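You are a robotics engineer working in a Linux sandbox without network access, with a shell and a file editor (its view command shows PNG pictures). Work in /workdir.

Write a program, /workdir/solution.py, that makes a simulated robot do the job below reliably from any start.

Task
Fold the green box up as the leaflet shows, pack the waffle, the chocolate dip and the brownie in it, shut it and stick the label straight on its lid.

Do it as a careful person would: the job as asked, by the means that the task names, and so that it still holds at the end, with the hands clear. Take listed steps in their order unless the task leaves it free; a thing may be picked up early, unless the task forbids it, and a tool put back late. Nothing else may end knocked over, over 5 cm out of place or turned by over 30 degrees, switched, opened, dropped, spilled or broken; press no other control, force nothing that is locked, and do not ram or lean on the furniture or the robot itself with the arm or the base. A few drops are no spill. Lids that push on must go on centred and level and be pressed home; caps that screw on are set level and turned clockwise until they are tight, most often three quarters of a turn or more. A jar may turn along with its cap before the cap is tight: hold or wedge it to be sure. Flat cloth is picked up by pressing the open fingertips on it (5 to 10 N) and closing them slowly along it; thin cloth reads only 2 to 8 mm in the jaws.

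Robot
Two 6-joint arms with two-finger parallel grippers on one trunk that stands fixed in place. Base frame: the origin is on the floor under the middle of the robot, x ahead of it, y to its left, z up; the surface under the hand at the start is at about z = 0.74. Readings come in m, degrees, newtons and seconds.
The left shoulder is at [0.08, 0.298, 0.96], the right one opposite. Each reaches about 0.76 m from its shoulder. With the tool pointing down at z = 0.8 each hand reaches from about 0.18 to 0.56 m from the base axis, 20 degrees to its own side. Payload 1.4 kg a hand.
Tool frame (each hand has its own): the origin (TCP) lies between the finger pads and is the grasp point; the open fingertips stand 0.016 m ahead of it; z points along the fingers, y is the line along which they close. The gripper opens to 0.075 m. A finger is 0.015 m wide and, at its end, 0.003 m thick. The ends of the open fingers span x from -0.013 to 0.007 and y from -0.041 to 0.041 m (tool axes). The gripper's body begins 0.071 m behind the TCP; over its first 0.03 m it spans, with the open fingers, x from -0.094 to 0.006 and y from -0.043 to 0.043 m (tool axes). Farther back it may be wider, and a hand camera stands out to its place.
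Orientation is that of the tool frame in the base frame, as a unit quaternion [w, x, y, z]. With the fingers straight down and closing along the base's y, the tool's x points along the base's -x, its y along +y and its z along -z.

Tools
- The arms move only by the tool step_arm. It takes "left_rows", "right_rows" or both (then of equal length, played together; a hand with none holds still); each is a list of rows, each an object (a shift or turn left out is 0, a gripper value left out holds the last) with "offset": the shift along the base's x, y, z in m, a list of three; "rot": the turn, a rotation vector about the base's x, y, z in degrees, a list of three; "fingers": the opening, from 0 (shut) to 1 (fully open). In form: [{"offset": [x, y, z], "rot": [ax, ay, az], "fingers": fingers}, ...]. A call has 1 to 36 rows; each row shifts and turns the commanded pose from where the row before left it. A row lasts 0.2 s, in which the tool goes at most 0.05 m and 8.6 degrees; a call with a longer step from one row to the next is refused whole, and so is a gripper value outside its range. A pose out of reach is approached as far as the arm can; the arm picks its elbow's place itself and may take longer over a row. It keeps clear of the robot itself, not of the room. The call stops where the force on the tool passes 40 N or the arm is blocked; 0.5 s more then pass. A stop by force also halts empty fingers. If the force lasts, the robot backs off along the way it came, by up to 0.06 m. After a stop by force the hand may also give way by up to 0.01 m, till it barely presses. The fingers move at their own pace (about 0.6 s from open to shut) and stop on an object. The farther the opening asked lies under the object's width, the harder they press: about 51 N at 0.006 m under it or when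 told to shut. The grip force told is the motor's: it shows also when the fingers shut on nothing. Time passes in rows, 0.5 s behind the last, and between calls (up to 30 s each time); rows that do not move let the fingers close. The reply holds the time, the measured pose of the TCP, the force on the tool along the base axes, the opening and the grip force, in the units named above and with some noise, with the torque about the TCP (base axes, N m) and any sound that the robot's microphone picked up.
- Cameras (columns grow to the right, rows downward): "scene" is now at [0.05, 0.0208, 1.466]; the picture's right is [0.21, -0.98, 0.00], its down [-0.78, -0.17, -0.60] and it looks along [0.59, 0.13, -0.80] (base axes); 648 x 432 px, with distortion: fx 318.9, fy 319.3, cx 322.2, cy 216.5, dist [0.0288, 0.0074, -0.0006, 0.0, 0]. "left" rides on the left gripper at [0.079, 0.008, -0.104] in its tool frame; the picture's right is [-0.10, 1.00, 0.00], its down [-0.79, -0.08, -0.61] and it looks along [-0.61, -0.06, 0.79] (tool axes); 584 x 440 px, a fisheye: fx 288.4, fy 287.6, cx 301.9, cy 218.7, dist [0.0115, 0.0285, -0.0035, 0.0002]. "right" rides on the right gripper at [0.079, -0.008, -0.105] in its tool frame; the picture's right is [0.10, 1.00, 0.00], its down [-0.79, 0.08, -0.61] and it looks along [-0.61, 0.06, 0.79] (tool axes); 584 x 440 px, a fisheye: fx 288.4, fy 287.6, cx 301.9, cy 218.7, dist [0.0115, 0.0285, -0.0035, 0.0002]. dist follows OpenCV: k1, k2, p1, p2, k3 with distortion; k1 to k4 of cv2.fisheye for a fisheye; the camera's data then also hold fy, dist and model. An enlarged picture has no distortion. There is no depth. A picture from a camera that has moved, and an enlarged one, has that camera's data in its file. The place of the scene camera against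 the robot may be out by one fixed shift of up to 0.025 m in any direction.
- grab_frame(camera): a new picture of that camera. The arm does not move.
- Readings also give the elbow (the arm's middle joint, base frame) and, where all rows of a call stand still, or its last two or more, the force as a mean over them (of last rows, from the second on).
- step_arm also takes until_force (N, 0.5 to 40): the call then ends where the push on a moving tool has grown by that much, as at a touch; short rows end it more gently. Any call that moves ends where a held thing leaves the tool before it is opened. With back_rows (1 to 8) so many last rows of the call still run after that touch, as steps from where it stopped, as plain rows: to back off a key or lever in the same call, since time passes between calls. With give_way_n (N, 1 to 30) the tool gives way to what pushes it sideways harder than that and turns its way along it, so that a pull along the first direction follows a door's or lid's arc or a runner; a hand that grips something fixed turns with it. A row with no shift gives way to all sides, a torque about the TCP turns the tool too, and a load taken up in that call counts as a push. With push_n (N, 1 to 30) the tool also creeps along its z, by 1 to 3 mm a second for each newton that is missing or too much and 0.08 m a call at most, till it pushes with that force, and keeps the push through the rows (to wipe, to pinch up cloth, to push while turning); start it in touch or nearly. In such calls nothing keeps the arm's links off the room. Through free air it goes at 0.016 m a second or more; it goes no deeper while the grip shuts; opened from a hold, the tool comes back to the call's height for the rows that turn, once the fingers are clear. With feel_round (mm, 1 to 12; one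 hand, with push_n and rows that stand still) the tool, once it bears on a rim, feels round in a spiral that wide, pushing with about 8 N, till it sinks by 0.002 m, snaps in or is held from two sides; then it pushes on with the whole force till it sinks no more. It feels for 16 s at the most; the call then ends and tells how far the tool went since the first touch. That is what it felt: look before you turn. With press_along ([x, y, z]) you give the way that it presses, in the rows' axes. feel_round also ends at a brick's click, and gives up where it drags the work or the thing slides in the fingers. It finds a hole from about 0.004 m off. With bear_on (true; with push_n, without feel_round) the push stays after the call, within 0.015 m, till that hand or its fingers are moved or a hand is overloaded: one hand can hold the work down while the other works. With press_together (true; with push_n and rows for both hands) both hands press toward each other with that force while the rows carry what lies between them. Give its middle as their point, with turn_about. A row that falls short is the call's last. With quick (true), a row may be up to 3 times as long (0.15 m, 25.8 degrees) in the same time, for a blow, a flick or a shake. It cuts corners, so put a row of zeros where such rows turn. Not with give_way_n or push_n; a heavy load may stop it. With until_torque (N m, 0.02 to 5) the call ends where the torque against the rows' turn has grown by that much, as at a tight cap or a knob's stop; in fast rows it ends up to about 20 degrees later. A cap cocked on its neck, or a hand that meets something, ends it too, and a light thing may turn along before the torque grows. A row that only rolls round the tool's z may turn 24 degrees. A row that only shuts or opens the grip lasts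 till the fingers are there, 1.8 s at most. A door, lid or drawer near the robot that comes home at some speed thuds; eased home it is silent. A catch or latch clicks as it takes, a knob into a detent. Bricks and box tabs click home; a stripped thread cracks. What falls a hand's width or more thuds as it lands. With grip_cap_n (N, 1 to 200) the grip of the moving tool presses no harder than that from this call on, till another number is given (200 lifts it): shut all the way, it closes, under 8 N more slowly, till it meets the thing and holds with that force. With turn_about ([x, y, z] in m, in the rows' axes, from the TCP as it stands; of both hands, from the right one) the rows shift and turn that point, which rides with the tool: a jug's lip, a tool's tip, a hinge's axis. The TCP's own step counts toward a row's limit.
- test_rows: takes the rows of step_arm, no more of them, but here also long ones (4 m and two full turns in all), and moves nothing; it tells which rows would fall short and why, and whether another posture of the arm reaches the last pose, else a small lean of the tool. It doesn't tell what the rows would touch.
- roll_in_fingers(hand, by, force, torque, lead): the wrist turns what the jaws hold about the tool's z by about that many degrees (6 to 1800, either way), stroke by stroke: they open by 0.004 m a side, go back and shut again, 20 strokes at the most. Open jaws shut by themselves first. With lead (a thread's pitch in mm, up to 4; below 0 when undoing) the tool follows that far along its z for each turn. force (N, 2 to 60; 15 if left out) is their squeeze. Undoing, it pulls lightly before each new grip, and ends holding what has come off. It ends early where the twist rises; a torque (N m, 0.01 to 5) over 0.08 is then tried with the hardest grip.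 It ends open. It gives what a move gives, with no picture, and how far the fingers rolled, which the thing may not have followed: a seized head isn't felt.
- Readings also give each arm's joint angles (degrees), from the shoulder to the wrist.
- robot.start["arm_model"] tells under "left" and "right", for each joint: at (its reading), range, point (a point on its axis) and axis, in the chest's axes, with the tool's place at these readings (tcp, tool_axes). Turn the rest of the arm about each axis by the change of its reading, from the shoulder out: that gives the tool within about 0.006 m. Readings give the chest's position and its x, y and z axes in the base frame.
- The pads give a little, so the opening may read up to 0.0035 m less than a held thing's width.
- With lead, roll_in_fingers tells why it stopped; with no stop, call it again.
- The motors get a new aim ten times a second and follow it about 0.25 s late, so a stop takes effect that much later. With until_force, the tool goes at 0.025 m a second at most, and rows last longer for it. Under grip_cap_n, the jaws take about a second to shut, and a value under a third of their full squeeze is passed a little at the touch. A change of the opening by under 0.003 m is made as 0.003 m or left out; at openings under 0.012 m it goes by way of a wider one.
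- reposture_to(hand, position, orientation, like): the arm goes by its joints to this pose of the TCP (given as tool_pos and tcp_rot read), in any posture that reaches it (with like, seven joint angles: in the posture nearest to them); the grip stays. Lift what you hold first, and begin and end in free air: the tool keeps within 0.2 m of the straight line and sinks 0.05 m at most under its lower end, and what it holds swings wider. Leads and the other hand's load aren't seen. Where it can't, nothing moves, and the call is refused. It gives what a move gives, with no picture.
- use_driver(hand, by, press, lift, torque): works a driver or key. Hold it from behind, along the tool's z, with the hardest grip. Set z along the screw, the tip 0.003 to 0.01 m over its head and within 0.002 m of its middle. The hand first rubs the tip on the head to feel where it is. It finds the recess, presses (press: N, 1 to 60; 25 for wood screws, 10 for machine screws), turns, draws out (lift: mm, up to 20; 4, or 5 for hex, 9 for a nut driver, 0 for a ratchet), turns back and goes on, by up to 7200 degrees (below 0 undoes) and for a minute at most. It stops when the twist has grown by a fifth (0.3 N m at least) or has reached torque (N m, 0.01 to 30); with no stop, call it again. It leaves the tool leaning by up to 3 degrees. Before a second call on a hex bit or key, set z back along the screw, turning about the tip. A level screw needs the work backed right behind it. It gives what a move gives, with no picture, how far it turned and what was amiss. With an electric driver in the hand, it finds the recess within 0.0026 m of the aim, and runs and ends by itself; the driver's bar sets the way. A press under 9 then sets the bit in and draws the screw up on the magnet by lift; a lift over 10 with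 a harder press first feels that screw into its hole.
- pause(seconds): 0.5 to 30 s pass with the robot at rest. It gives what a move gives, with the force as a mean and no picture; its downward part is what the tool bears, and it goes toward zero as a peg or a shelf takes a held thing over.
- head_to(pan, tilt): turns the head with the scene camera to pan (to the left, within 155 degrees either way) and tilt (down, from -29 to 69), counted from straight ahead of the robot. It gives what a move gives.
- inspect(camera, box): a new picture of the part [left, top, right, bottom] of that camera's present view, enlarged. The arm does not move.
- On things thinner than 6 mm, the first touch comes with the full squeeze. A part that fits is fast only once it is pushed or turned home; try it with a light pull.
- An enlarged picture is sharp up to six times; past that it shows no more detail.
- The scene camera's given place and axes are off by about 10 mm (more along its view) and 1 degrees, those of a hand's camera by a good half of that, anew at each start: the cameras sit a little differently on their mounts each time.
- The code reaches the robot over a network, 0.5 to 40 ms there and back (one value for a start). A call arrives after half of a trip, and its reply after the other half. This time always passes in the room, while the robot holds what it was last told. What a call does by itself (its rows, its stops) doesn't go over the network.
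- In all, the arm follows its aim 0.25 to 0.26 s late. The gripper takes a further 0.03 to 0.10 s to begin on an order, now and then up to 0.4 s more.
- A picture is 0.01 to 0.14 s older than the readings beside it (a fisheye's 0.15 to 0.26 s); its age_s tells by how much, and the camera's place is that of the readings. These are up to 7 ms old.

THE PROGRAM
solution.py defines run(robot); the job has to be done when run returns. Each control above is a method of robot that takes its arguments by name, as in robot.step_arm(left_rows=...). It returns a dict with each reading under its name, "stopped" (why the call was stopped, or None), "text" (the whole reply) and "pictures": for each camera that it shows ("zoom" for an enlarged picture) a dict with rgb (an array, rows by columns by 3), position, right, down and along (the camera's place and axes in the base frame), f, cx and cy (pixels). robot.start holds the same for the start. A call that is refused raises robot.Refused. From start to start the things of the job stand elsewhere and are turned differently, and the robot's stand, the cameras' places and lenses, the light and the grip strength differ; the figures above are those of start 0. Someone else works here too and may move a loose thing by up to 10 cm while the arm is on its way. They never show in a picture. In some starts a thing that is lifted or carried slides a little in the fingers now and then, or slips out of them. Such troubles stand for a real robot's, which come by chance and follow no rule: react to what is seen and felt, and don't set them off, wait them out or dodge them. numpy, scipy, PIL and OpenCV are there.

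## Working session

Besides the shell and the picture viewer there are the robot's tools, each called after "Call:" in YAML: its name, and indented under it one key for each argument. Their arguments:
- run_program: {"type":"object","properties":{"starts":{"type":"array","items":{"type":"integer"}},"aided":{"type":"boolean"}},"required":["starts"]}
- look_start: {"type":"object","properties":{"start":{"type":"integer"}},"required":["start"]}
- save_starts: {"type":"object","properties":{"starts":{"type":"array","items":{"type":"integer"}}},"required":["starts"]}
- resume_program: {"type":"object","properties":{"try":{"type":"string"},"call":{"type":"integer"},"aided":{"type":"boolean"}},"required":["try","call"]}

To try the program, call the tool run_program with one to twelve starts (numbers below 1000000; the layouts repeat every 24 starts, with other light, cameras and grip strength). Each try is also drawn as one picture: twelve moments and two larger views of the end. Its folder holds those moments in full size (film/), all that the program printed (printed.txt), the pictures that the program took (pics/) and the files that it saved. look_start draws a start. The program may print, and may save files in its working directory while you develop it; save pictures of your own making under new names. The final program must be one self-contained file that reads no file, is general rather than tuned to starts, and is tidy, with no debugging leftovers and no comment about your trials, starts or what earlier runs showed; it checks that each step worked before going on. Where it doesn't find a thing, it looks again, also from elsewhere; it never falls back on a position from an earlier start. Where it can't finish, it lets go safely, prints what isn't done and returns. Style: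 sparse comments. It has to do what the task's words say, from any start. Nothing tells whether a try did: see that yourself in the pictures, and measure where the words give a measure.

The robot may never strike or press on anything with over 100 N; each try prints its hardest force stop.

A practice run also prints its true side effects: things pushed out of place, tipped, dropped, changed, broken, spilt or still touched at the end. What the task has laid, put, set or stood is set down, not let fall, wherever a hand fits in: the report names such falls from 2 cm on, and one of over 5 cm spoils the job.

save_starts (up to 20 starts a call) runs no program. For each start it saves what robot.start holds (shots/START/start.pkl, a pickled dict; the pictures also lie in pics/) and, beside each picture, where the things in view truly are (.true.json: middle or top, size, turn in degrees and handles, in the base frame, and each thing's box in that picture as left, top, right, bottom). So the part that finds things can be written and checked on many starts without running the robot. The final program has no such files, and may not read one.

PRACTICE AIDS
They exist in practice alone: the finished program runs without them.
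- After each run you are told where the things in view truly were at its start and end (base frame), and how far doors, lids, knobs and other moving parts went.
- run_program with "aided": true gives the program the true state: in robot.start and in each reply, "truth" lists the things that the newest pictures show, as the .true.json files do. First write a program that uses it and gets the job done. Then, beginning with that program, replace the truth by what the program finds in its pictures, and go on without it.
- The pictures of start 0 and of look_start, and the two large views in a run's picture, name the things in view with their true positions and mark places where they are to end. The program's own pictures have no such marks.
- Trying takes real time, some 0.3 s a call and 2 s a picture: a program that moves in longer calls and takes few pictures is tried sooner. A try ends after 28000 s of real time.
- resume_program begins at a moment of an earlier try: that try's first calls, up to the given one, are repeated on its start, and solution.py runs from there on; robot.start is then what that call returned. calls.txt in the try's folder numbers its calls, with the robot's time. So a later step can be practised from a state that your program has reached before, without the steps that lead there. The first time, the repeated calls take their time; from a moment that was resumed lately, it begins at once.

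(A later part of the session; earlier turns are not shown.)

```bash
cd /workdir && cat src/00_head.py src/10_model.py src/20_arm.py
```

```text
from itertools import chain, islice

import numpy as np
import cv2
from scipy.ndimage import map_coordinates
from scipy.optimize import least_squares
from scipy.spatial.transform import Rotation

HANDS = ("left", "right")
TABLE = 0.74


# ---------------------------------------------------------------- geometry

def unit(v):
    v = np.asarray(v, float)
    return v / (np.linalg.norm(v) + 1e-12)


def expm(w):
    return cv2.Rodrigues(np.asarray(w, float))[0]


def logm(R):
    return Rotation.from_matrix(R).as_rotvec()


def rx(deg):
    return expm([np.radians(deg), 0, 0])


def ry(deg):
    return expm([0, np.radians(deg), 0])


def rz(deg):
    return expm([0, 0, np.radians(deg)])


def pose(p=(0, 0, 0), R=None):
    T = np.eye(4)
    T[:3, 3] = p
    if R is not None:
        T[:3, :3] = R
    return T


def inv(T):
    return pose(-T[:3, :3].T @ T[:3, 3], T[:3, :3].T)


def apply(T, P):
    return np.asarray(P, float) @ T[:3, :3].T + T[:3, 3]


def hinge(point, axis, rad):
    R = expm(np.asarray(axis, float) * rad)
    return pose(point - R @ point, R)


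def blend(A, B, s):
    turn = logm(B[:3, :3] @ A[:3, :3].T)
    return pose(A[:3, 3] + s * (B[:3, 3] - A[:3, 3]), expm(s * turn) @ A[:3, :3])


def gap(A, B):
    return np.linalg.norm(B[:3, 3] - A[:3, 3]), np.degrees(np.linalg.norm(logm(B[:3, :3] @ A[:3, :3].T)))


def polar(degrees, radius):
    return radius * np.cos(np.radians(degrees)), radius * np.sin(np.radians(degrees))


def tan(degrees):
    return np.tan(np.radians(degrees))


def wrap(deg):
    return (deg + 180.0) % 360.0 - 180.0


def read_pose(reply, hand):
    w, x, y, z = reply[hand + "_tcp_rot"]
    return pose(reply[hand + "_tool_pos"], Rotation.from_quat([x, y, z, w]).as_matrix())


DOWN = np.diag([-1.0, 1.0, -1.0])
REAL_JOINTS = [0, 1, 3, 4, 5, 6]


def read_joints(reply, hand):
    return np.radians(np.array(reply[hand + "_joint angles"], float)[REAL_JOINTS])


class Chain:
    """Kinematics of one arm, in the base frame."""

    def __init__(self, start, hand):
        m = start["arm_model"][hand]
        chest = pose(start["chest position"], np.array(start["chest axes"], float).T)
        self.zero = np.radians(np.array(m["at"], float)[REAL_JOINTS])
        self.low, self.high = np.radians(np.array(m["range"], float)[REAL_JOINTS]).T
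        self.points = apply(chest, np.array(m["point"], float)[REAL_JOINTS])
        self.axes = np.array([chest[:3, :3] @ unit(a) for a in np.array(m["axis"], float)[REAL_JOINTS]])
        R = Rotation.from_matrix(np.array(m["tool_axes"], float).T).as_matrix()
        self.home = chest @ pose(m["tcp"], R)

    def frames(self, q):
        T, points, axes = np.eye(4), np.zeros((6, 3)), np.zeros((6, 3))
        for i in range(6):
            points[i] = T[:3, :3] @ self.points[i] + T[:3, 3]
            axes[i] = T[:3, :3] @ self.axes[i]
            T = T @ hinge(self.points[i], self.axes[i], q[i] - self.zero[i])
        return T @ self.home, points, axes

    def fk(self, q):
        return self.frames(q)[0]

    def jacobian(self, q):
        T, points, axes = self.frames(q)
        return T, np.vstack([np.cross(axes, T[:3, 3] - points).T, axes.T])

    def ik(self, goal, q, margin=(0.0, 0.0), stiff=0.15):
        low, high = self.low + margin[0], self.high - margin[1]
        q = np.array(q, float)
        weight = np.array([1, 1, 1, stiff, stiff, stiff])
        for _ in range(40):
            T, J = self.jacobian(q)
            e = np.r_[goal[:3, 3] - T[:3, 3], logm(goal[:3, :3] @ T[:3, :3].T)] * weight
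            J = J * weight[:, None]
            for _ in range(3):
                dq = np.linalg.solve(J.T @ J + 2e-5 * np.eye(6), J.T @ e)
                stuck = ((q <= low) & (dq < 0)) | ((q >= high) & (dq > 0))
                if not stuck.any():
                    break
                J[:, stuck] = 0
            before, q = q, np.clip(q + dq * min(1.0, 0.35 / (np.abs(dq).max() + 1e-9)), low, high)
            if np.abs(q - before).max() < 5e-5:
                break
        return q, np.abs(e).max()
# ---------------------------------------------------------------- the box
# Box frame: origin in the middle of its floor, x to its right, y toward the lid, z up.

def mirrored(points, sx=1, sy=1):
    return [(sx * x, sy * y) for x, y in points][::sx * sy]


def box_panels():
    """name: (parent, point on the crease, axis of folding, outline), in mm on the flat blank."""
    ear = [(100, 65), (152.5, 65), (156.3, 68.8), (156.3, 110.7), (131, 125), (100, 127)]
    wing = [(92.2, 132.7), (101.5, 133.7), (110.5, 137.5), (120.3, 144.3), (131.5, 155.5), (143, 171),
            (150.3, 182.5), (150.3, 221.5), (92.2, 242.5)]
    corner = [(87, 249.1), (87, 289), (85, 297.5), (79.5, 305.5), (73.5, 309.2), (65, 311)]
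    notch = [(-11, -129.3), (-9.5, -123.6), (-5.5, -119.6), (0, -118.1), (5.5, -119.6), (9.5, -123.6), (11, -129.3)]

    def rect(x0, x1, y0, y1):
        return [(x0, y0), (x1, y0), (x1, y1), (x0, y1)]

    panels = {
        "floor": (None, (0, 0), (1, 0), rect(-103.3, 103.3, -61.6, 61.6)),
        "front": ("floor", (0, -61.6), (-1, 0), [(-100, -129.3)] + notch + [(100, -129.3), (100, -61.6), (-100, -61.6)]),
        "back": ("floor", (0, 61.6), (1, 0), rect(-100, 100, 61.6, 129.7)),
        "lid": ("back", (0, 129.7), (1, 0), rect(-92.2, 92.2, 129.7, 249.1)),
        "tuck": ("lid", (0, 249.1), (1, 0), corner + mirrored(corner, -1)),
    }
    for s, side in ((-1, "L"), (1, "R")):
        axis = (0, -s)
        panels["fear" + side] = ("front", (100 * s, 0), axis, mirrored(ear, s, -1))
        panels["bear" + side] = ("back", (100 * s, 0), axis, mirrored(ear, s))
        panels["wing" + side] = ("lid", (92.2 * s, 0), axis, mirrored(wing, s))
        panels["outer" + side] = ("floor", (103.3 * s, 0), axis, mirrored(rect(103.3, 171.3, -62.7, 62.7), s))
        panels["top" + side] = ("outer" + side, (171.3 * s, 0), axis, mirrored(rect(171.3, 178.1, -58.2, 58.2), s))
        panels["inner" + side] = ("top" + side, (178.1 * s, 0), axis,
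                                  mirrored([(178.1, -58.2), (242.5, -55.5), (242.5, 55.5), (178.1, 58.2)], s))
    return {name: (parent, np.array([*point, 0]) / 1000, np.array([*axis, 0.0]),
                   np.array([(x, y, 0) for x, y in outline]) / 1000)
            for name, (parent, point, axis, outline) in panels.items()}


PANELS = box_panels()
CREASES = [name for name in PANELS if name != "floor"]
CARD = 0.0016


def panel_poses(T, angles):
    poses = {}
    for name, (parent, point, axis, _) in PANELS.items():
        poses[name] = T if parent is None else poses[parent] @ hinge(point, axis, np.radians(angles.get(name, 0.0)))
    return poses


def inside(outline, P):
    x, y = P[:, 0, None], P[:, 1, None]
    a, b = outline, np.roll(outline, -1, 0)
    dy = np.where(b[:, 1] == a[:, 1], 1e-12, b[:, 1] - a[:, 1])
    crossing = ((a[:, 1] > y) != (b[:, 1] > y)) & (x < a[:, 0] + (y - a[:, 1]) * (b[:, 0] - a[:, 0]) / dy)
    return crossing.sum(1) % 2 == 1


def edge_samples(step=0.005):
    """Points along every panel's outline: place, direction, panel, and whether it is a cut edge."""
    points, tangents, owners = [], [], []
    for k, (_, _, _, outline) in enumerate(PANELS.values()):
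        for a, b in zip(outline, np.roll(outline, -1, 0)):
            n = int(round(np.linalg.norm(b - a) / step))
            for i in range(n):
                points.append(a + (b - a) * (i + 0.5) / n)
                tangents.append(unit(b - a))
                owners.append(k)
    points, tangents = np.array(points), np.array(tangents)
    outward = np.cross(tangents, [0, 0, 1.0])
    cut = ~np.any([inside(p[3], points + 0.001 * outward) for p in PANELS.values()], 0)
    open_edge = ~np.any([inside(p[3], points + 0.006 * outward) for p in PANELS.values()], 0)
    return points, tangents, outward, np.array(owners), cut, open_edge


EDGE_POINT, EDGE_ALONG, EDGE_OUT, EDGE_OWNER, EDGE_CUT, EDGE_OPEN = edge_samples()


# ---------------------------------------------------------------- cameras

class View:
    """A picture with its camera; T maps camera axes (right, down, along) to the base frame."""

    def __init__(self, picture):
        self.rgb = np.asarray(picture["rgb"])
        R = np.array([picture["right"], picture["down"], picture["along"]], float).T
        self.T = pose(picture["position"], Rotation.from_matrix(R).as_matrix())
        self.f = np.array([picture["f"], picture.get("fy", picture["f"])], float)
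        self.c = np.array([picture["cx"], picture["cy"]], float)
        self.model = picture.get("model")
        self.dist = np.array(picture.get("dist", np.zeros(5)), float)
        self.size = np.array(self.rgb.shape[1::-1])
        self.smooth = cv2.GaussianBlur(self.rgb.astype(np.float32), (0, 0), 0.7)
        r, g, b = np.moveaxis(self.smooth, -1, 0)
        self.light = (r + g + b) / 3
        self.green = g - (r + b) / 2
        self.greenness = np.minimum(g - r, 1.6 * (g - b)) / (g + 12)

    def project(self, P, T=None):
        T = self.T if T is None else T
        d = (np.asarray(P, float) - T[:3, 3]) @ T[:3, :3]
        k = self.dist
        if self.model == "fisheye":
            r = np.hypot(d[..., 0], d[..., 1]) + 1e-12
            t = np.minimum(np.arctan2(r, d[..., 2]), 1.7)
            m = d[..., :2] * (t * (1 + t**2 * (k[0] + t**2 * (k[1] + t**2 * (k[2] + t**2 * k[3])))) / r)[..., None]
        else:
            m = d[..., :2] / np.maximum(d[..., 2:], 1e-3)
            if self.model:
                x, y = m[..., 0], m[..., 1]
                r2 = np.minimum(x * x + y * y, 3.0)
                s = 1 + r2 * (k[0] + r2 * (k[1] + r2 * k[4]))
                m = np.stack([x * s + 2 * k[2] * x * y + k[3] * (r2 + 2 * x * x),
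                              y * s + k[2] * (r2 + 2 * y * y) + 2 * k[3] * x * y], -1)
        return m * self.f + self.c

    def rays(self, pixels):
        m = ((np.asarray(pixels, float) - self.c) / self.f).reshape(-1, 1, 2)
        if self.model == "fisheye":
            m = cv2.fisheye.undistortPoints(m, np.eye(3), self.dist[:4])
        elif self.model:
            m = cv2.undistortPoints(m, np.eye(3), self.dist)
        d = np.c_[m.reshape(-1, 2), np.ones(len(m))] @ self.T[:3, :3].T
        return d / np.linalg.norm(d, axis=1, keepdims=True)

    def on_plane(self, pixels, z):
        d = self.rays(pixels)
        return self.T[:3, 3] + d * ((z - self.T[2, 3]) / np.minimum(d[:, 2], -1e-3))[:, None]

    def within(self, pixels, border=3):
        ok = np.all((pixels > border) & (pixels < self.size - 1 - border), -1)
        if self.model == "fisheye":
            ok &= np.linalg.norm((pixels - self.c) / self.f, axis=-1) < 1.02
        return ok

    def sample(self, layer, pixels):
        return map_coordinates(layer, [pixels[..., 1], pixels[..., 0]], order=1, mode="nearest")


def nudge(T, x):
    return pose(T[:3, 3] + x[:3], expm(x[3:6]) @ T[:3, :3])
# ---------------------------------------------------------------- arms

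class Trouble(Exception):
    pass


FRICTION = np.radians([0.15, 1.1, 0.85, 0.6, 0.65, 0.55])
PLAY = np.radians([-0.12, -0.06, 0.02, -0.05, -0.14, -0.2])
SAG = np.radians([0.0, 0.04, 0.05, 0.5, 0.1, 0.04])
SOFTNESS = 1 / np.array([80.0, 80.0, 80.0, 10.5, 10.5, 10.5])
OPEN = 0.075
TIP = np.array([0.0, 0.0, 0.016])
HAND = np.array([(x, y * s, z) for s in (-1, 1) for x, y, z in (
    (0, 40, 16), (7, 58, -60), (-94, 43, -71), (-94, 43, -101), (94, 22, -92), (94, 22, -120))]) / 1000
# Balls that stand for the hand: place in the tool frame, then the radius kept from the trunk and from the other arm.
BALLS = np.array([(0, 0, 0, -58, 17), (3, 38, 12, -54, 5), (3, -38, 12, -54, 5), (-45, 0, -86, 1, 15),
                  (-85, 35, -86, -31, 16), (-85, -35, -86, -31, 16), (0, 35, -86, -33, 8), (0, -35, -86, -33, 8),
                  (79, 0, -104, -39, 14), (-44, 0, -140, -35, 31), (40, 0, -120, -53, 10),
                  (0, 0, 0, -25, 34), (0, 0, 0, -19, 46), (0, 0, 0, -5, 51)]) / 1000


def beyond(a, b):
    return np.hypot(np.maximum(a, 0), np.maximum(b, 0)) + np.minimum(np.maximum(a, b), 0)


class Arm:
    """One arm: what it was told, where its motors are, and where the tool then truly is."""

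    def __init__(self, start, hand):
        self.hand = hand
        self.side = -1 if hand == "left" else 1
        self.chain = Chain(start, hand)
        self.told = read_pose(start, hand)
        self.q = read_joints(start, hand)
        self.aim = self.q.copy()
        self.way = np.zeros(6)
        self.trim = np.zeros(6)
        self.load = np.zeros(3)
        self.contact = TIP
        self.strain = np.zeros(6)
        self.offsets = np.zeros(6)
        self.base = np.eye(4)
        self.mount = inv(self.told) @ View(start["pictures"][hand]).T
        self.goal = self.true_pose(self.q)
        self.fingers = 1.0
        self.read(start)

    def read(self, reply):
        self.q = self.chain.ik(read_pose(reply, self.hand), read_joints(reply, self.hand))[0]
        self.force = np.array(reply[self.hand + "_wrist_force"], float)
        self.width = reply[self.hand + "_grip_width"]

    def gravity(self, q):
        T, P, A = self.chain.frames(q)
        links = [((P[1] + P[2]) / 2, 1.5), ((P[2] + P[3]) / 2, 1.0), ((P[3] + P[4]) / 2, 0.45),
                 ((P[4] + P[5]) / 2, 0.4), (apply(T, [-0.04, 0, -0.09]), 0.75)]
        places = np.array([p for p, _ in links])
        weights = 9.81 * np.array([m for _, m in links])
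        torque = np.zeros(6)
        for i in range(1, 6):
            lever = weights[i - 1:] @ (places[i - 1:] - P[i])
            torque[i] = A[i, 1] * lever[0] - A[i, 0] * lever[1]
        return torque

    def flex(self, q, way):
        return SAG * (self.gravity(q) - self.strain) + PLAY * way

    def true_pose(self, q):
        return self.base @ self.chain.fk(q + self.offsets + self.flex(q, self.way))

    @property
    def T(self):
        return self.true_pose(self.q)

    @property
    def lag(self):
        return apply(self.goal, TIP) - apply(self.T, TIP)

    def solve(self, T, q):
        """Motor angles that put the tool at T, and by how much they miss it."""
        goal = inv(self.base) @ T
        for _ in range(2):
            shift = self.offsets + SAG * self.gravity(q)
            q, miss = self.chain.ik(goal, q + shift, (-0.06, -0.06))
            q = q - shift
        over = np.maximum(self.chain.low + 0.02 - q, q - self.chain.high + 0.02).max()
        return np.clip(q, self.chain.low, self.chain.high), max(miss, 0.15 * over)

    def command(self):
        q = self.aim + (FRICTION - PLAY) * self.way + self.trim + (SOFTNESS + SAG) * self.strain
        return self.chain.fk(np.clip(q, self.chain.low, self.chain.high))

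    def step_to(self, T, load, ease=2.0):
        """The command that brings the tool to T and has it push there with the force `load`."""
        q, miss = self.solve(T, self.aim)
        if miss > 0.01:
            raise Trouble("a place is out of the %s arm's reach" % self.hand)
        strain = self.chain.jacobian(q)[1].T @ np.r_[load, np.cross(T[:3, :3] @ self.contact, load)]
        change = q - self.aim + 0.5 * SOFTNESS * (strain - self.strain)
        self.way = np.clip(self.way + np.clip(change / np.radians(0.1), -ease, ease), -1, 1)
        self.trim *= np.exp(-np.abs(q - self.aim) / np.radians(8))
        self.aim, self.goal, self.load, self.strain = q, T, load, strain
        return self.command()

    def correct(self):
        """Shift the command so that joints stuck short of their aim get there."""
        error = self.aim - PLAY * self.way + SAG * self.strain - self.q
        off = np.abs(error) > np.radians([0.08, 0.08, 0.08, 0.2, 0.2, 0.4])
        turning = off & (error * self.way < 0.5 * np.abs(error))
        self.trim = np.clip(self.trim + np.where(off, error, 0) * np.where(turning, 0.0, 1.0), -0.03, 0.03)
        self.trim = np.where(turning, 0.5 * self.trim - 0.15 * FRICTION * np.sign(error), self.trim)
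        self.way = np.where(off, np.sign(error), self.way)
        return self.command()

    def eased(self, T, axis, elbow=50):
        """T, leaned about this axis through the fingertips as far as it takes to keep the elbow bent."""
        tip, start = apply(T, TIP), np.r_[self.aim[0], 0.9, 1.3, 0.7, self.aim[4:]]
        for lean in range(0, 40, 2):
            leaned = hinge(tip, axis, np.radians(lean)) @ T
            q, miss = self.solve(leaned, start)
            if miss < 0.001 and q[2] > np.radians(elbow):
                break
        return leaned

    def nearest(self, T, q):
        """Motor angles well inside their ranges that bring the tool to T's place, turned as nearly like it as can be."""
        margin = np.radians([[3, 3, 22, 4, 4, 3], [3, 3, 4, 4, 4, 3]])
        shift = self.offsets + SAG * self.gravity(q)
        return self.chain.ik(inv(self.base) @ T, q + shift, margin, 0.03)[0] - shift

    def route(self, stops):
        """Poses along straight lines through free air, bent where the joints can't follow them."""
        path, q, A = [], self.aim, self.goal
        for B in stops:
            last, turns = self.nearest(B, self.posture(B)), [q]
            for T in line(A, B, 0.04, 7.0):
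                turns.append(self.nearest(T, turns[-1]))
            if np.abs(turns[-1] - last).max() > 0.2 or np.abs(np.diff(turns, axis=0)).max() > 0.35:
                turns = np.linspace(q, last, int(np.abs(last - q).max() / 0.1) + 2)
            path += [self.true_pose(each) for each in turns[1:]]
            q, A = turns[-1], path[-1]
        return path

    def posture(self, T):
        """A first guess at the joints for T."""
        x, y, _ = T[:3, 3] - 0.15 * T[:3, 2] - self.chain.points[0]
        turn = np.arctan2(y, x)
        out, across = rz(np.degrees(turn))[:, :2].T @ T[:3, 2]
        q = np.r_[self.side * turn, 0.7, 1.5, 0.9 - np.arctan2(out, -T[2, 2]), np.arccos(self.side * across), 0]
        R = self.chain.fk(q)[:3, :3].T @ T[:3, :3]
        q[5] = self.side * np.arctan2(R[1, 0], R[0, 0])
        return self.chain.ik(T, np.clip(q, self.chain.low, self.chain.high))[0]

    def balls(self, q):
        T, P, _ = self.chain.frames(q)
        return np.r_[apply(T, BALLS[:-3, :3]), P[3:5], [(3 * P[3] + P[2]) / 4]]

    def comfort(self, T, q=None):
        """Joints for T, and the least room (degrees or mm) to the joints' ends, the trunk and the table."""
        q, miss = self.solve(T, self.posture(T) if q is None else q)
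        if miss > 0.001:
            return q, -10 - 1000 * miss
        x, y, z = self.balls(q).T
        trunk = np.minimum(beyond(x - 0.224, z - 0.911), beyond(np.hypot(x - 0.065, np.abs(y) - 0.3) - 0.118, z - 1.064))
        joints = np.degrees(np.minimum(q - self.chain.low, self.chain.high - q)) - [0, 0, 25, 0, 12, 0]
        return q, min(joints.min(), 1000 * (trunk - BALLS[:, 3]).min() - 10, 1000 * (z[-3:].min() - TABLE) - 45,
                      1000 * (apply(T, HAND[np.abs(HAND[:, 2]) > 0.05])[:, 2].min() - TABLE) - 3)

    def restart(self, reply):
        """After a stop the robot aims at where the arm is."""
        self.told, self.aim = read_pose(reply, self.hand), self.q.copy()
        self.way, self.trim, self.strain, self.load = np.zeros(6), np.zeros(6), np.zeros(6), np.zeros(3)
        self.goal = self.T

    def reaches(self, poses, q=None):
        q = self.aim if q is None else q
        for T in poses:
            q, miss = self.solve(T, q)
            if miss > 0.001:
                return None
        return q


def line(A, B, step=0.03, turn=6.0):
    d, a = gap(A, B)
    n = int(max(1, np.ceil(d / step), np.ceil(a / turn)))
    return [blend(A, B, (i + 1) / n) for i in range(n)]


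def through(A, poses, step=0.03, turn=6.0):
    path = []
    for B in poses:
        path += line(A, B, step, turn)
        A = B
    return path


def shifted(T, d):
    return pose(T[:3, 3] + d, T[:3, :3])


def raised(T, dz):
    return shifted(T, [0, 0, dz])


def lifted(T, clear):
    """T, raised till all of the hand is this high over the table."""
    return raised(T, max(0.0, TABLE + clear - apply(T, HAND)[:, 2].min()))


class Rig:
    """The robot: plays paths of true tool poses on either or both arms."""

    def __init__(self, robot):
        self.robot = robot
        self.left, self.right = self.arms = [Arm(robot.start, hand) for hand in HANDS]
        self.reply = robot.start
        self.clicks = 0

    def other(self, arm):
        return self.right if arm is self.left else self.left

    def take(self, reply):
        self.reply = reply
        self.clicks += sum(row.count("click") for row in reply["text"].splitlines() if row.startswith("heard"))
        for arm in self.arms:
            arm.read(reply)

    def send(self, commands, **options):
        """commands: {arm: [(commanded pose, fingers), ...]}, all equally long."""
        rows = {arm: [] for arm in commands}
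        for k in range(len(next(iter(commands.values())))):
            gaps = [gap(arm.told, c[k][0]) for arm, c in commands.items()]
            n = int(max(max(1, np.ceil(d / 0.049), np.ceil(a / 8.4)) for d, a in gaps))
            for arm, c in commands.items():
                T, fingers = c[k]
                row = {"offset": ((T[:3, 3] - arm.told[:3, 3]) / n).tolist(),
                       "rot": (np.degrees(logm(T[:3, :3] @ arm.told[:3, :3].T)) / n).tolist()}
                if fingers is not None:
                    row["fingers"] = arm.fingers = float(fingers)
                rows[arm] += [row] * n
                arm.told = T
        for i in range(0, len(next(iter(rows.values()))), 36):
            self.take(self.robot.step_arm(**{arm.hand + "_rows": r[i:i + 36] for arm, r in rows.items()}, **options))
            if self.reply["stopped"]:
                holding = {arm: (arm.goal, arm.load) for arm in self.arms if arm not in commands}
                for arm in self.arms:
                    arm.restart(self.reply)
                for arm, (T, load) in holding.items():
                    self.play({arm: [T] * 3}, loads={arm: load})
                return False
        return True

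    def play(self, paths, fingers=None, loads={}, ease=2.0, **options):
        """paths: {arm: [true poses]}, one pose a row; the shorter one waits at its end. Loads change evenly."""
        n = max(len(p) for p in paths.values())
        commands, before = {}, [dict(vars(arm)) for arm in self.arms]
        for arm in {*paths, *loads}:
            path = list(paths.get(arm, [arm.goal]))
            path += path[-1:] * (n - len(path))
            f = fingers.get(arm) if isinstance(fingers, dict) else fingers if arm in paths else None
            ramp = np.linspace(arm.load, np.asarray(loads.get(arm, arm.load), float), n + 1)[1:]
            try:
                steps = [arm.step_to(T, load, ease) for T, load in zip(path, ramp)]
            except Trouble:
                for each, state in zip(self.arms, before):
                    vars(each).update(state)
                raise
            commands[arm] = list(zip(steps, f if np.ndim(f) else [f] * n))
        return self.send(commands, **options)

    def bear(self, loads, rows=4):
        return self.play({arm: [arm.goal] * rows for arm in loads}, loads=loads)

    def settle(self, arms, tolerance=0.001, tries=4):
        for _ in range(tries):
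            late = [arm for arm in arms if gap(arm.T, arm.goal)[0] > tolerance]
            if not late:
                break
            self.send({arm: [(arm.correct(), None)] * 2 for arm in late})

    def go(self, goals, fingers=None, step=0.035, turn=6.5, tolerance=None, **options):
        """goals: {arm: pose or list of poses}, joined by straight lines."""
        paths = {arm: through(arm.goal, g if isinstance(g, list) else [g], step, turn) for arm, g in goals.items()}
        done = self.play(paths, fingers, **options)
        if done and tolerance:
            self.settle(list(goals), tolerance)
        return done

    def grip(self, arm, fingers, **options):
        for _ in range(3):
            before = arm.width
            self.send({arm: [(arm.told, fingers)] * 3}, **options)
            if abs(arm.width - before) < 0.002 or abs(arm.width - fingers * OPEN) < 0.004:
                break
```

```bash
cd /workdir && cat src/30_calib.py src/50_job.py src/55_slide.py
```

```text
# ---------------------------------------------------------------- finding the blank, calibrating

def find_blank(view):
    """Rough pose of the flat blank, and how well its outline matches."""
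    cell = 0.005
    xs, ys = np.arange(-0.2, 1.15, cell), np.arange(-0.85, 0.85, cell)
    grid = np.stack([*np.meshgrid(xs, ys), np.full((len(ys), len(xs)), TABLE)], -1)
    pixels = view.project(grid)
    green = ((view.sample(view.greenness, pixels) > 0.17) & view.within(pixels)).astype(np.float32)
    half, best = 66, (-1, None)
    for yaw in range(0, 360, 4):
        shape = np.zeros((2 * half + 1,) * 2, np.uint8)
        for _, _, _, outline in PANELS.values():
            cv2.fillPoly(shape, [np.round((outline @ rz(yaw).T)[:, :2] / cell + half).astype(np.int32)], 1)
        rim = cv2.dilate(shape, np.ones((9, 9), np.uint8)) - shape
        score = cv2.matchTemplate(green, shape.astype(np.float32) - rim, cv2.TM_CCORR) / shape.sum()
        row, col = np.unravel_index(score.argmax(), score.shape)
        if score[row, col] > best[0]:
            best = score[row, col], pose([xs[col + half], ys[row + half], TABLE + CARD], rz(yaw))
    return best[1], best[0]


def outline_points(view, T, B, reach):
    """Where the blank's outline shows in the picture, near where it is expected."""
    P = apply(B, EDGE_POINT[EDGE_OPEN])
    p = view.project(P, T)
    along = view.project(P + 1e-3 * EDGE_ALONG[EDGE_OPEN] @ B[:3, :3].T, T) - p
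    outward = view.project(P + 1e-3 * EDGE_OUT[EDGE_OPEN] @ B[:3, :3].T, T) - p
    n = np.c_[-along[:, 1], along[:, 0]] / (np.linalg.norm(along, axis=1, keepdims=True) + 1e-9)
    n *= np.sign(np.sum(n * outward, 1))[:, None]
    s = np.arange(-reach - 3, reach + 3.01, 0.5)
    scan = p[:, None] + n[:, None] * s[None, :, None]
    green, hue, light = (view.sample(layer, scan) for layer in (view.green, view.greenness, view.light))
    fall = green[:, 4:-8] - green[:, 8:-4]
    onto_table = (hue[:, :-12] > 0.15) & (hue[:, 12:] < 0.12) & (light[:, 12:] > 0.75 * light[:, :-12])
    i = np.argmax(fall * onto_table, 1)
    k = np.arange(len(P))
    good = (fall[k, i] > 5) & onto_table[k, i] & view.within(p, 6) & (i > 0) & (i < fall.shape[1] - 1)
    i = np.clip(i, 1, fall.shape[1] - 2)
    a, b, c = fall[k, i - 1], fall[k, i], fall[k, i + 1]
    offset = s[6:-6][i] + 0.5 * np.clip(0.5 * (a - c) / np.minimum(a - 2 * b + c, -1e-6), -1, 1)
    return EDGE_POINT[EDGE_OPEN][good], (p + n * offset[:, None])[good], n[good]


def camera_from_blank(view, B, reaches=(30, 20, 10, 5, 3, 2)):
    """The camera's pose in the blank's frame, or None."""
    T = view.T
    for reach in reaches:
        P, seen, n = outline_points(view, T, B, reach)
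        if len(P) < 60:
            return None
        P = apply(B, P)
        fit = least_squares(lambda x: np.r_[np.sum((view.project(P, nudge(T, x)) - seen) * n, 1), x * reach * 4],
                            np.zeros(6), loss="cauchy", f_scale=max(0.5, reach / 5), x_scale=[1, 1, 1, 4, 4, 4])
        T = nudge(T, fit.x)
    return inv(B) @ T if len(P) > 120 and np.median(np.abs(fit.fun)) < 0.35 else None


TIP_SEEN = np.array([[0.0042, -0.0393, 0.016], [0.0042, 0.0393, 0.016]])


def fingertips(views, mount):
    """The two open fingertips' pixels in a hand camera."""
    light = np.median([v.light for v in views], 0)
    tips = []
    for guess in views[0].project(TIP_SEEN, mount):
        x, y = np.round(guess).astype(int)
        patch = cv2.resize(light[y - 28:y + 29, x - 28:x + 29], None, fx=4, fy=4, interpolation=cv2.INTER_CUBIC)
        dark = (patch < (np.percentile(patch, 3) + np.percentile(patch, 60)) / 2).astype(np.uint8)
        count, labels, stats, _ = cv2.connectedComponentsWithStats(dark)
        if count < 2:
            return None
        rows, cols = np.nonzero(labels == 1 + stats[1:, cv2.CC_STAT_AREA].argmax())
        if rows.min() < 4:
            return None
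        tips.append((np.array([cols[rows < rows.min() + 6].mean(), rows.min() - 0.5]) + 0.5) / 4 - 0.5 + [x - 28, y - 28])
    return np.array(tips)


def calibrate(arms, sights, tips, scene_in_blank, scene_given, B):
    """Fit both arms' joint offsets, bases and camera mounts, and the blank's place, to the sights of the blank."""
    flex = {arm: [arm.flex(q, way) for q, way, _, _ in sights[arm]] for arm in arms}

    def unpack(x):
        blank = pose(B[:3, 3] + [x[0], x[1], 0], expm([0, 0, x[2]]) @ B[:3, :3])
        parts = []
        for arm, y in zip(arms, x[3:].reshape(2, 18)):
            shoulder = pose(arm.chain.points[1])
            parts.append((y[:6], nudge(shoulder, y[6:12]) @ inv(shoulder), nudge(arm.mount, y[12:]), y))
        return blank, parts

    def difference(A, C):
        return np.r_[(A[:3, 3] - C[:3, 3]) * 1000, logm(A[:3, :3] @ C[:3, :3].T) * 180]

    def residuals(x):
        blank, parts = unpack(x)
        r = [difference(blank @ scene_in_blank, scene_given) * [0.05, 0.05, 0.05, 0.2, 0.2, 0.2]]
        for arm, (offsets, base, mount, y) in zip(arms, parts):
            for (q, _, seen, _), bend in zip(sights[arm], flex[arm]):
                r.append(difference(base @ arm.chain.fk(q + offsets + bend) @ mount, blank @ seen))
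            if tips[arm] is not None:
                r.append((sights[arm][0][3].project(TIP_SEEN, mount) - tips[arm]).ravel())
            r.append(y * np.repeat([30, 30, 120, 60, 70, 70], 3))
        return np.concatenate(r)

    fit = least_squares(residuals, np.zeros(39), loss="soft_l1", x_scale=0.01)
    blank, parts = unpack(fit.x)
    for arm, (offsets, base, mount, _) in zip(arms, parts):
        arm.offsets, arm.base, arm.mount = offsets, base, mount
        arm.goal = arm.true_pose(arm.aim)
    return blank, fit


def slid(B, x):
    return pose(B[:3, 3] + [x[0], x[1], 0], expm([0, 0, x[2]]) @ B[:3, :3])


def fit_flat(view, B, reaches=(20, 10, 5, 3)):
    """The flat blank's place on the table, refined from its outline; None if it isn't there."""
    for reach in reaches:
        P, seen, n = outline_points(view, view.T, B, reach)
        if len(P) < 60:
            return None
        fit = least_squares(lambda x: np.sum((view.project(apply(slid(B, x), P)) - seen) * n, 1),
                            np.zeros(3), loss="cauchy", f_scale=max(0.5, reach / 5), x_scale=[1, 1, 5])
        B = slid(B, fit.x)
    return B if np.median(np.abs(fit.fun)) < 1.0 else None
# ---------------------------------------------------------------- the job

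def tool(tip, along, camera):
    """Tool pose with the fingertips at tip, the fingers along `along` and the camera's side toward `camera`."""
    z = unit(along)
    x = unit(np.asarray(camera, float) - z * np.dot(camera, z))
    R = np.array([x, np.cross(z, x), z]).T
    return pose(np.asarray(tip, float) - R @ TIP, R)


def mm(*values):
    return np.array(values, float) / 1000


class Cell(Rig):
    """The robot with its cameras."""

    def __init__(self, robot):
        super().__init__(robot)
        self.scene_fix = np.eye(4)
        self.B = None
        self.angles = {}

    def force(self, *newtons):
        return self.B[:3, :3] @ np.array(newtons, float)

    def rest_pose(self, arm):
        return pose([0.24, -0.47 * arm.side, 0.99], rz(-25 * arm.side) @ DOWN)

    def park(self, arms=None, fingers=None):
        self.play({arm: arm.route([lifted(arm.goal, 0.16), self.rest_pose(arm)]) for arm in arms or self.arms}, fingers)

    def approach(self, arm, T, fingers, clear=0.11, tolerance=0.0015, via=()):
        """Up, across at a height of `clear` over the table, and down to T, slowly at the end."""
        path = arm.route([lifted(stop, clear) for stop in (arm.goal, *via, T)] + [raised(T, 0.025)])
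        if self.play({arm: path + line(path[-1], T, 0.006, 3)}, fingers, {arm: np.zeros(3)}) and tolerance:
            self.settle([arm], tolerance)

    def scene(self):
        view = View(self.robot.grab_frame(camera="scene")["pictures"]["scene"])
        view.T = self.scene_fix @ view.T
        return view

    def zoom(self, points, margin=12):
        """An enlarged scene picture of these points."""
        pixels = self.wide.project(points)
        low = np.maximum(pixels.min(0) - margin, 0)
        high = np.minimum(pixels.max(0) + margin, self.wide.size - 1)
        view = View(self.robot.inspect(camera="scene", box=[int(v) for v in (*low, *high)])["pictures"]["zoom"])
        view.T = self.scene_fix @ view.T
        return view

    def hand_view(self, arm):
        view = View(self.robot.grab_frame(camera=arm.hand)["pictures"][arm.hand])
        view.T = arm.T @ arm.mount
        return view

    def sight_poses(self, arm, B):
        """Varied poses from which the hand's camera sees the blank."""
        rng = np.random.default_rng(3)
        middle = apply(B, mm(0, 50, 0))
        poses = []
        for roll in (-75, -50, -25, 0, 0, 25, 50, 75, 95):
            for _ in range(300):
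                R = (rx(arm.side * rng.uniform(-5, 50)) @ ry(rng.uniform(-40, 15))
                     @ rz(arm.side * (roll + rng.uniform(-12, 12))) @ DOWN)
                T = pose([rng.uniform(0.28, 0.48), -arm.side * rng.uniform(-0.06, 0.2), rng.uniform(0.865, 0.90)], R)
                eye = T @ arm.mount
                look = eye[:3, 2]
                spot = eye[:3, 3] + look * (TABLE - eye[2, 3]) / min(look[2], -0.01)
                if (look[2] < -0.55 and eye[2, 3] > 0.9 and np.linalg.norm(spot - middle) < 0.15
                        and arm.reaches(line(poses[-1] if poses else self.rest_pose(arm), T, 0.1, 25)) is not None):
                    poses.append(T)
                    break
        return poses

    def calibrate(self):
        self.robot.head_to(pan=0, tilt=57)
        self.park(fingers=1.0)
        self.scene_fix = np.eye(4)
        self.wide = self.scene()
        given = self.wide.T
        B, match = find_blank(self.wide)
        scene_in_blank = camera_from_blank(self.wide, B)
        if scene_in_blank is None:
            raise Trouble("the flat box was not found")
        sights, tips = {}, {}
        for arm in self.arms:
            sights[arm] = []
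            for T in self.sight_poses(arm, B):
                self.play({arm: line(arm.goal, T, 0.045, 7.5) + [T]})
                view = self.hand_view(arm)
                seen = camera_from_blank(view, B)
                if seen is not None:
                    sights[arm].append((arm.q.copy(), arm.way.copy(), seen, view))
            self.park([arm])
            tips[arm] = fingertips([s[3] for s in sights[arm]], arm.mount)
        self.B, fit = calibrate(self.arms, sights, tips, scene_in_blank, given, B)
        self.scene_fix = self.B @ scene_in_blank @ inv(given)
        self.wide.T = self.scene_fix @ given
        note("calibrated", [len(s) for s in sights.values()], [t is not None for t in tips.values()], np.median(np.abs(fit.fun)))
# ---------------------------------------------------------------- sliding the blank

HUB = mm(0, 45, 0)
# Near the panels' corners the table holds the blank least against a fingertip that presses on it.
SPOTS = mm(*[(s * u, v, 0) for s in (-1, 1) for u, v in (
    (88, -117), (90, -61), (90, 61), (82, 130), (76, 249), (175, 46), (175, -46), (128, 92), (128, -92), (120, 195))])


def yaw_of(T):
    return np.degrees(np.arctan2(T[1, 0], T[0, 0]))


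class Slider(Cell):
    def pressing(self, arm, point):
        return arm.eased(tool(point, (0.1, 0.3 * arm.side, -1), (-1, 0, 0)), np.array([0, -1.0, 0]))

    def drag_tracks(self, poses):
        """Two spots of the blank, well apart, that the left and the right hand can follow through these poses."""
        tracks = np.array([apply(B, SPOTS) for B in poses])
        costs = []
        for arm in self.arms:
            reach = np.linalg.norm(tracks[..., :2] - arm.chain.points[0, :2], axis=-1)
            costs.append((np.maximum(reach - 0.43, 0) + 5 * np.maximum(max(0.31, self.table_front + 0.025) - tracks[..., 0], 0)
                          + 5 * np.maximum(0.1 - distance(self.feeder, FEEDER, tracks), 0)).max(0))
        apart = tracks[:, :, None] - tracks[:, None]
        cost = (costs[0][:, None] + costs[1] + 3 * np.maximum(0.15 - apart[..., 1].min(0), 0)
                - 0.3 * np.minimum(np.linalg.norm(apart[0], axis=-1), 0.3))
        return {arm: tracks[:, k] for arm, k in zip(self.arms, np.unravel_index(cost.argmin(), cost.shape))}

    def drag(self, route):
        """Presses two fingertips on the blank and takes it through these poses."""
        tracks = self.drag_tracks([self.B] + through(self.B, route, 0.01, 3))
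        paths = {arm: [self.pressing(arm, point) for point in track] for arm, track in tracks.items()}
        first = {arm: path[0] for arm, path in paths.items()}
        self.play({arm: arm.route([lifted(arm.goal, 0.1), raised(T, 0.1), raised(T, 0.025)]) for arm, T in first.items()},
                  0.0, grip_cap_n=200)
        self.go(first, step=0.006)
        down = np.array([0, 0, -8.0])
        self.bear({arm: down for arm in self.arms}, 3)
        start = {arm: -arm.lag * [1, 1, 0] for arm in self.arms}
        lead = dict(start)
        count = len(paths[self.left])
        for k in [*range(1, count, 6), *[count - 1] * 3]:
            self.play({arm: [shifted(T, lead[arm]) for T in path[k:k + 6]] + [shifted(path[k:k + 6][-1], lead[arm])] for arm, path in paths.items()},
                      loads={arm: down + 2 * unit(track[k] - track[k - 1]) for arm, track in tracks.items()})
            late = {arm: (arm.lag - lead[arm] + start[arm]) * [1, 1, 0] for arm in self.arms}
            self.trace("dragged %s" % np.round([1000 * np.linalg.norm(v) for v in late.values()]))
            lead = {arm: np.clip(lead[arm] + 0.8 * late[arm], -0.03, 0.03) for arm in self.arms}
            if k + 6 >= count and max(np.linalg.norm(v) for v in late.values()) < 0.003:
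                break
        self.play({arm: [arm.T] * 3 + [raised(arm.T, dz) for dz in (0.01, 0.03)] for arm in self.arms},
                  loads={arm: np.zeros(3) for arm in self.arms})
        self.park()
```

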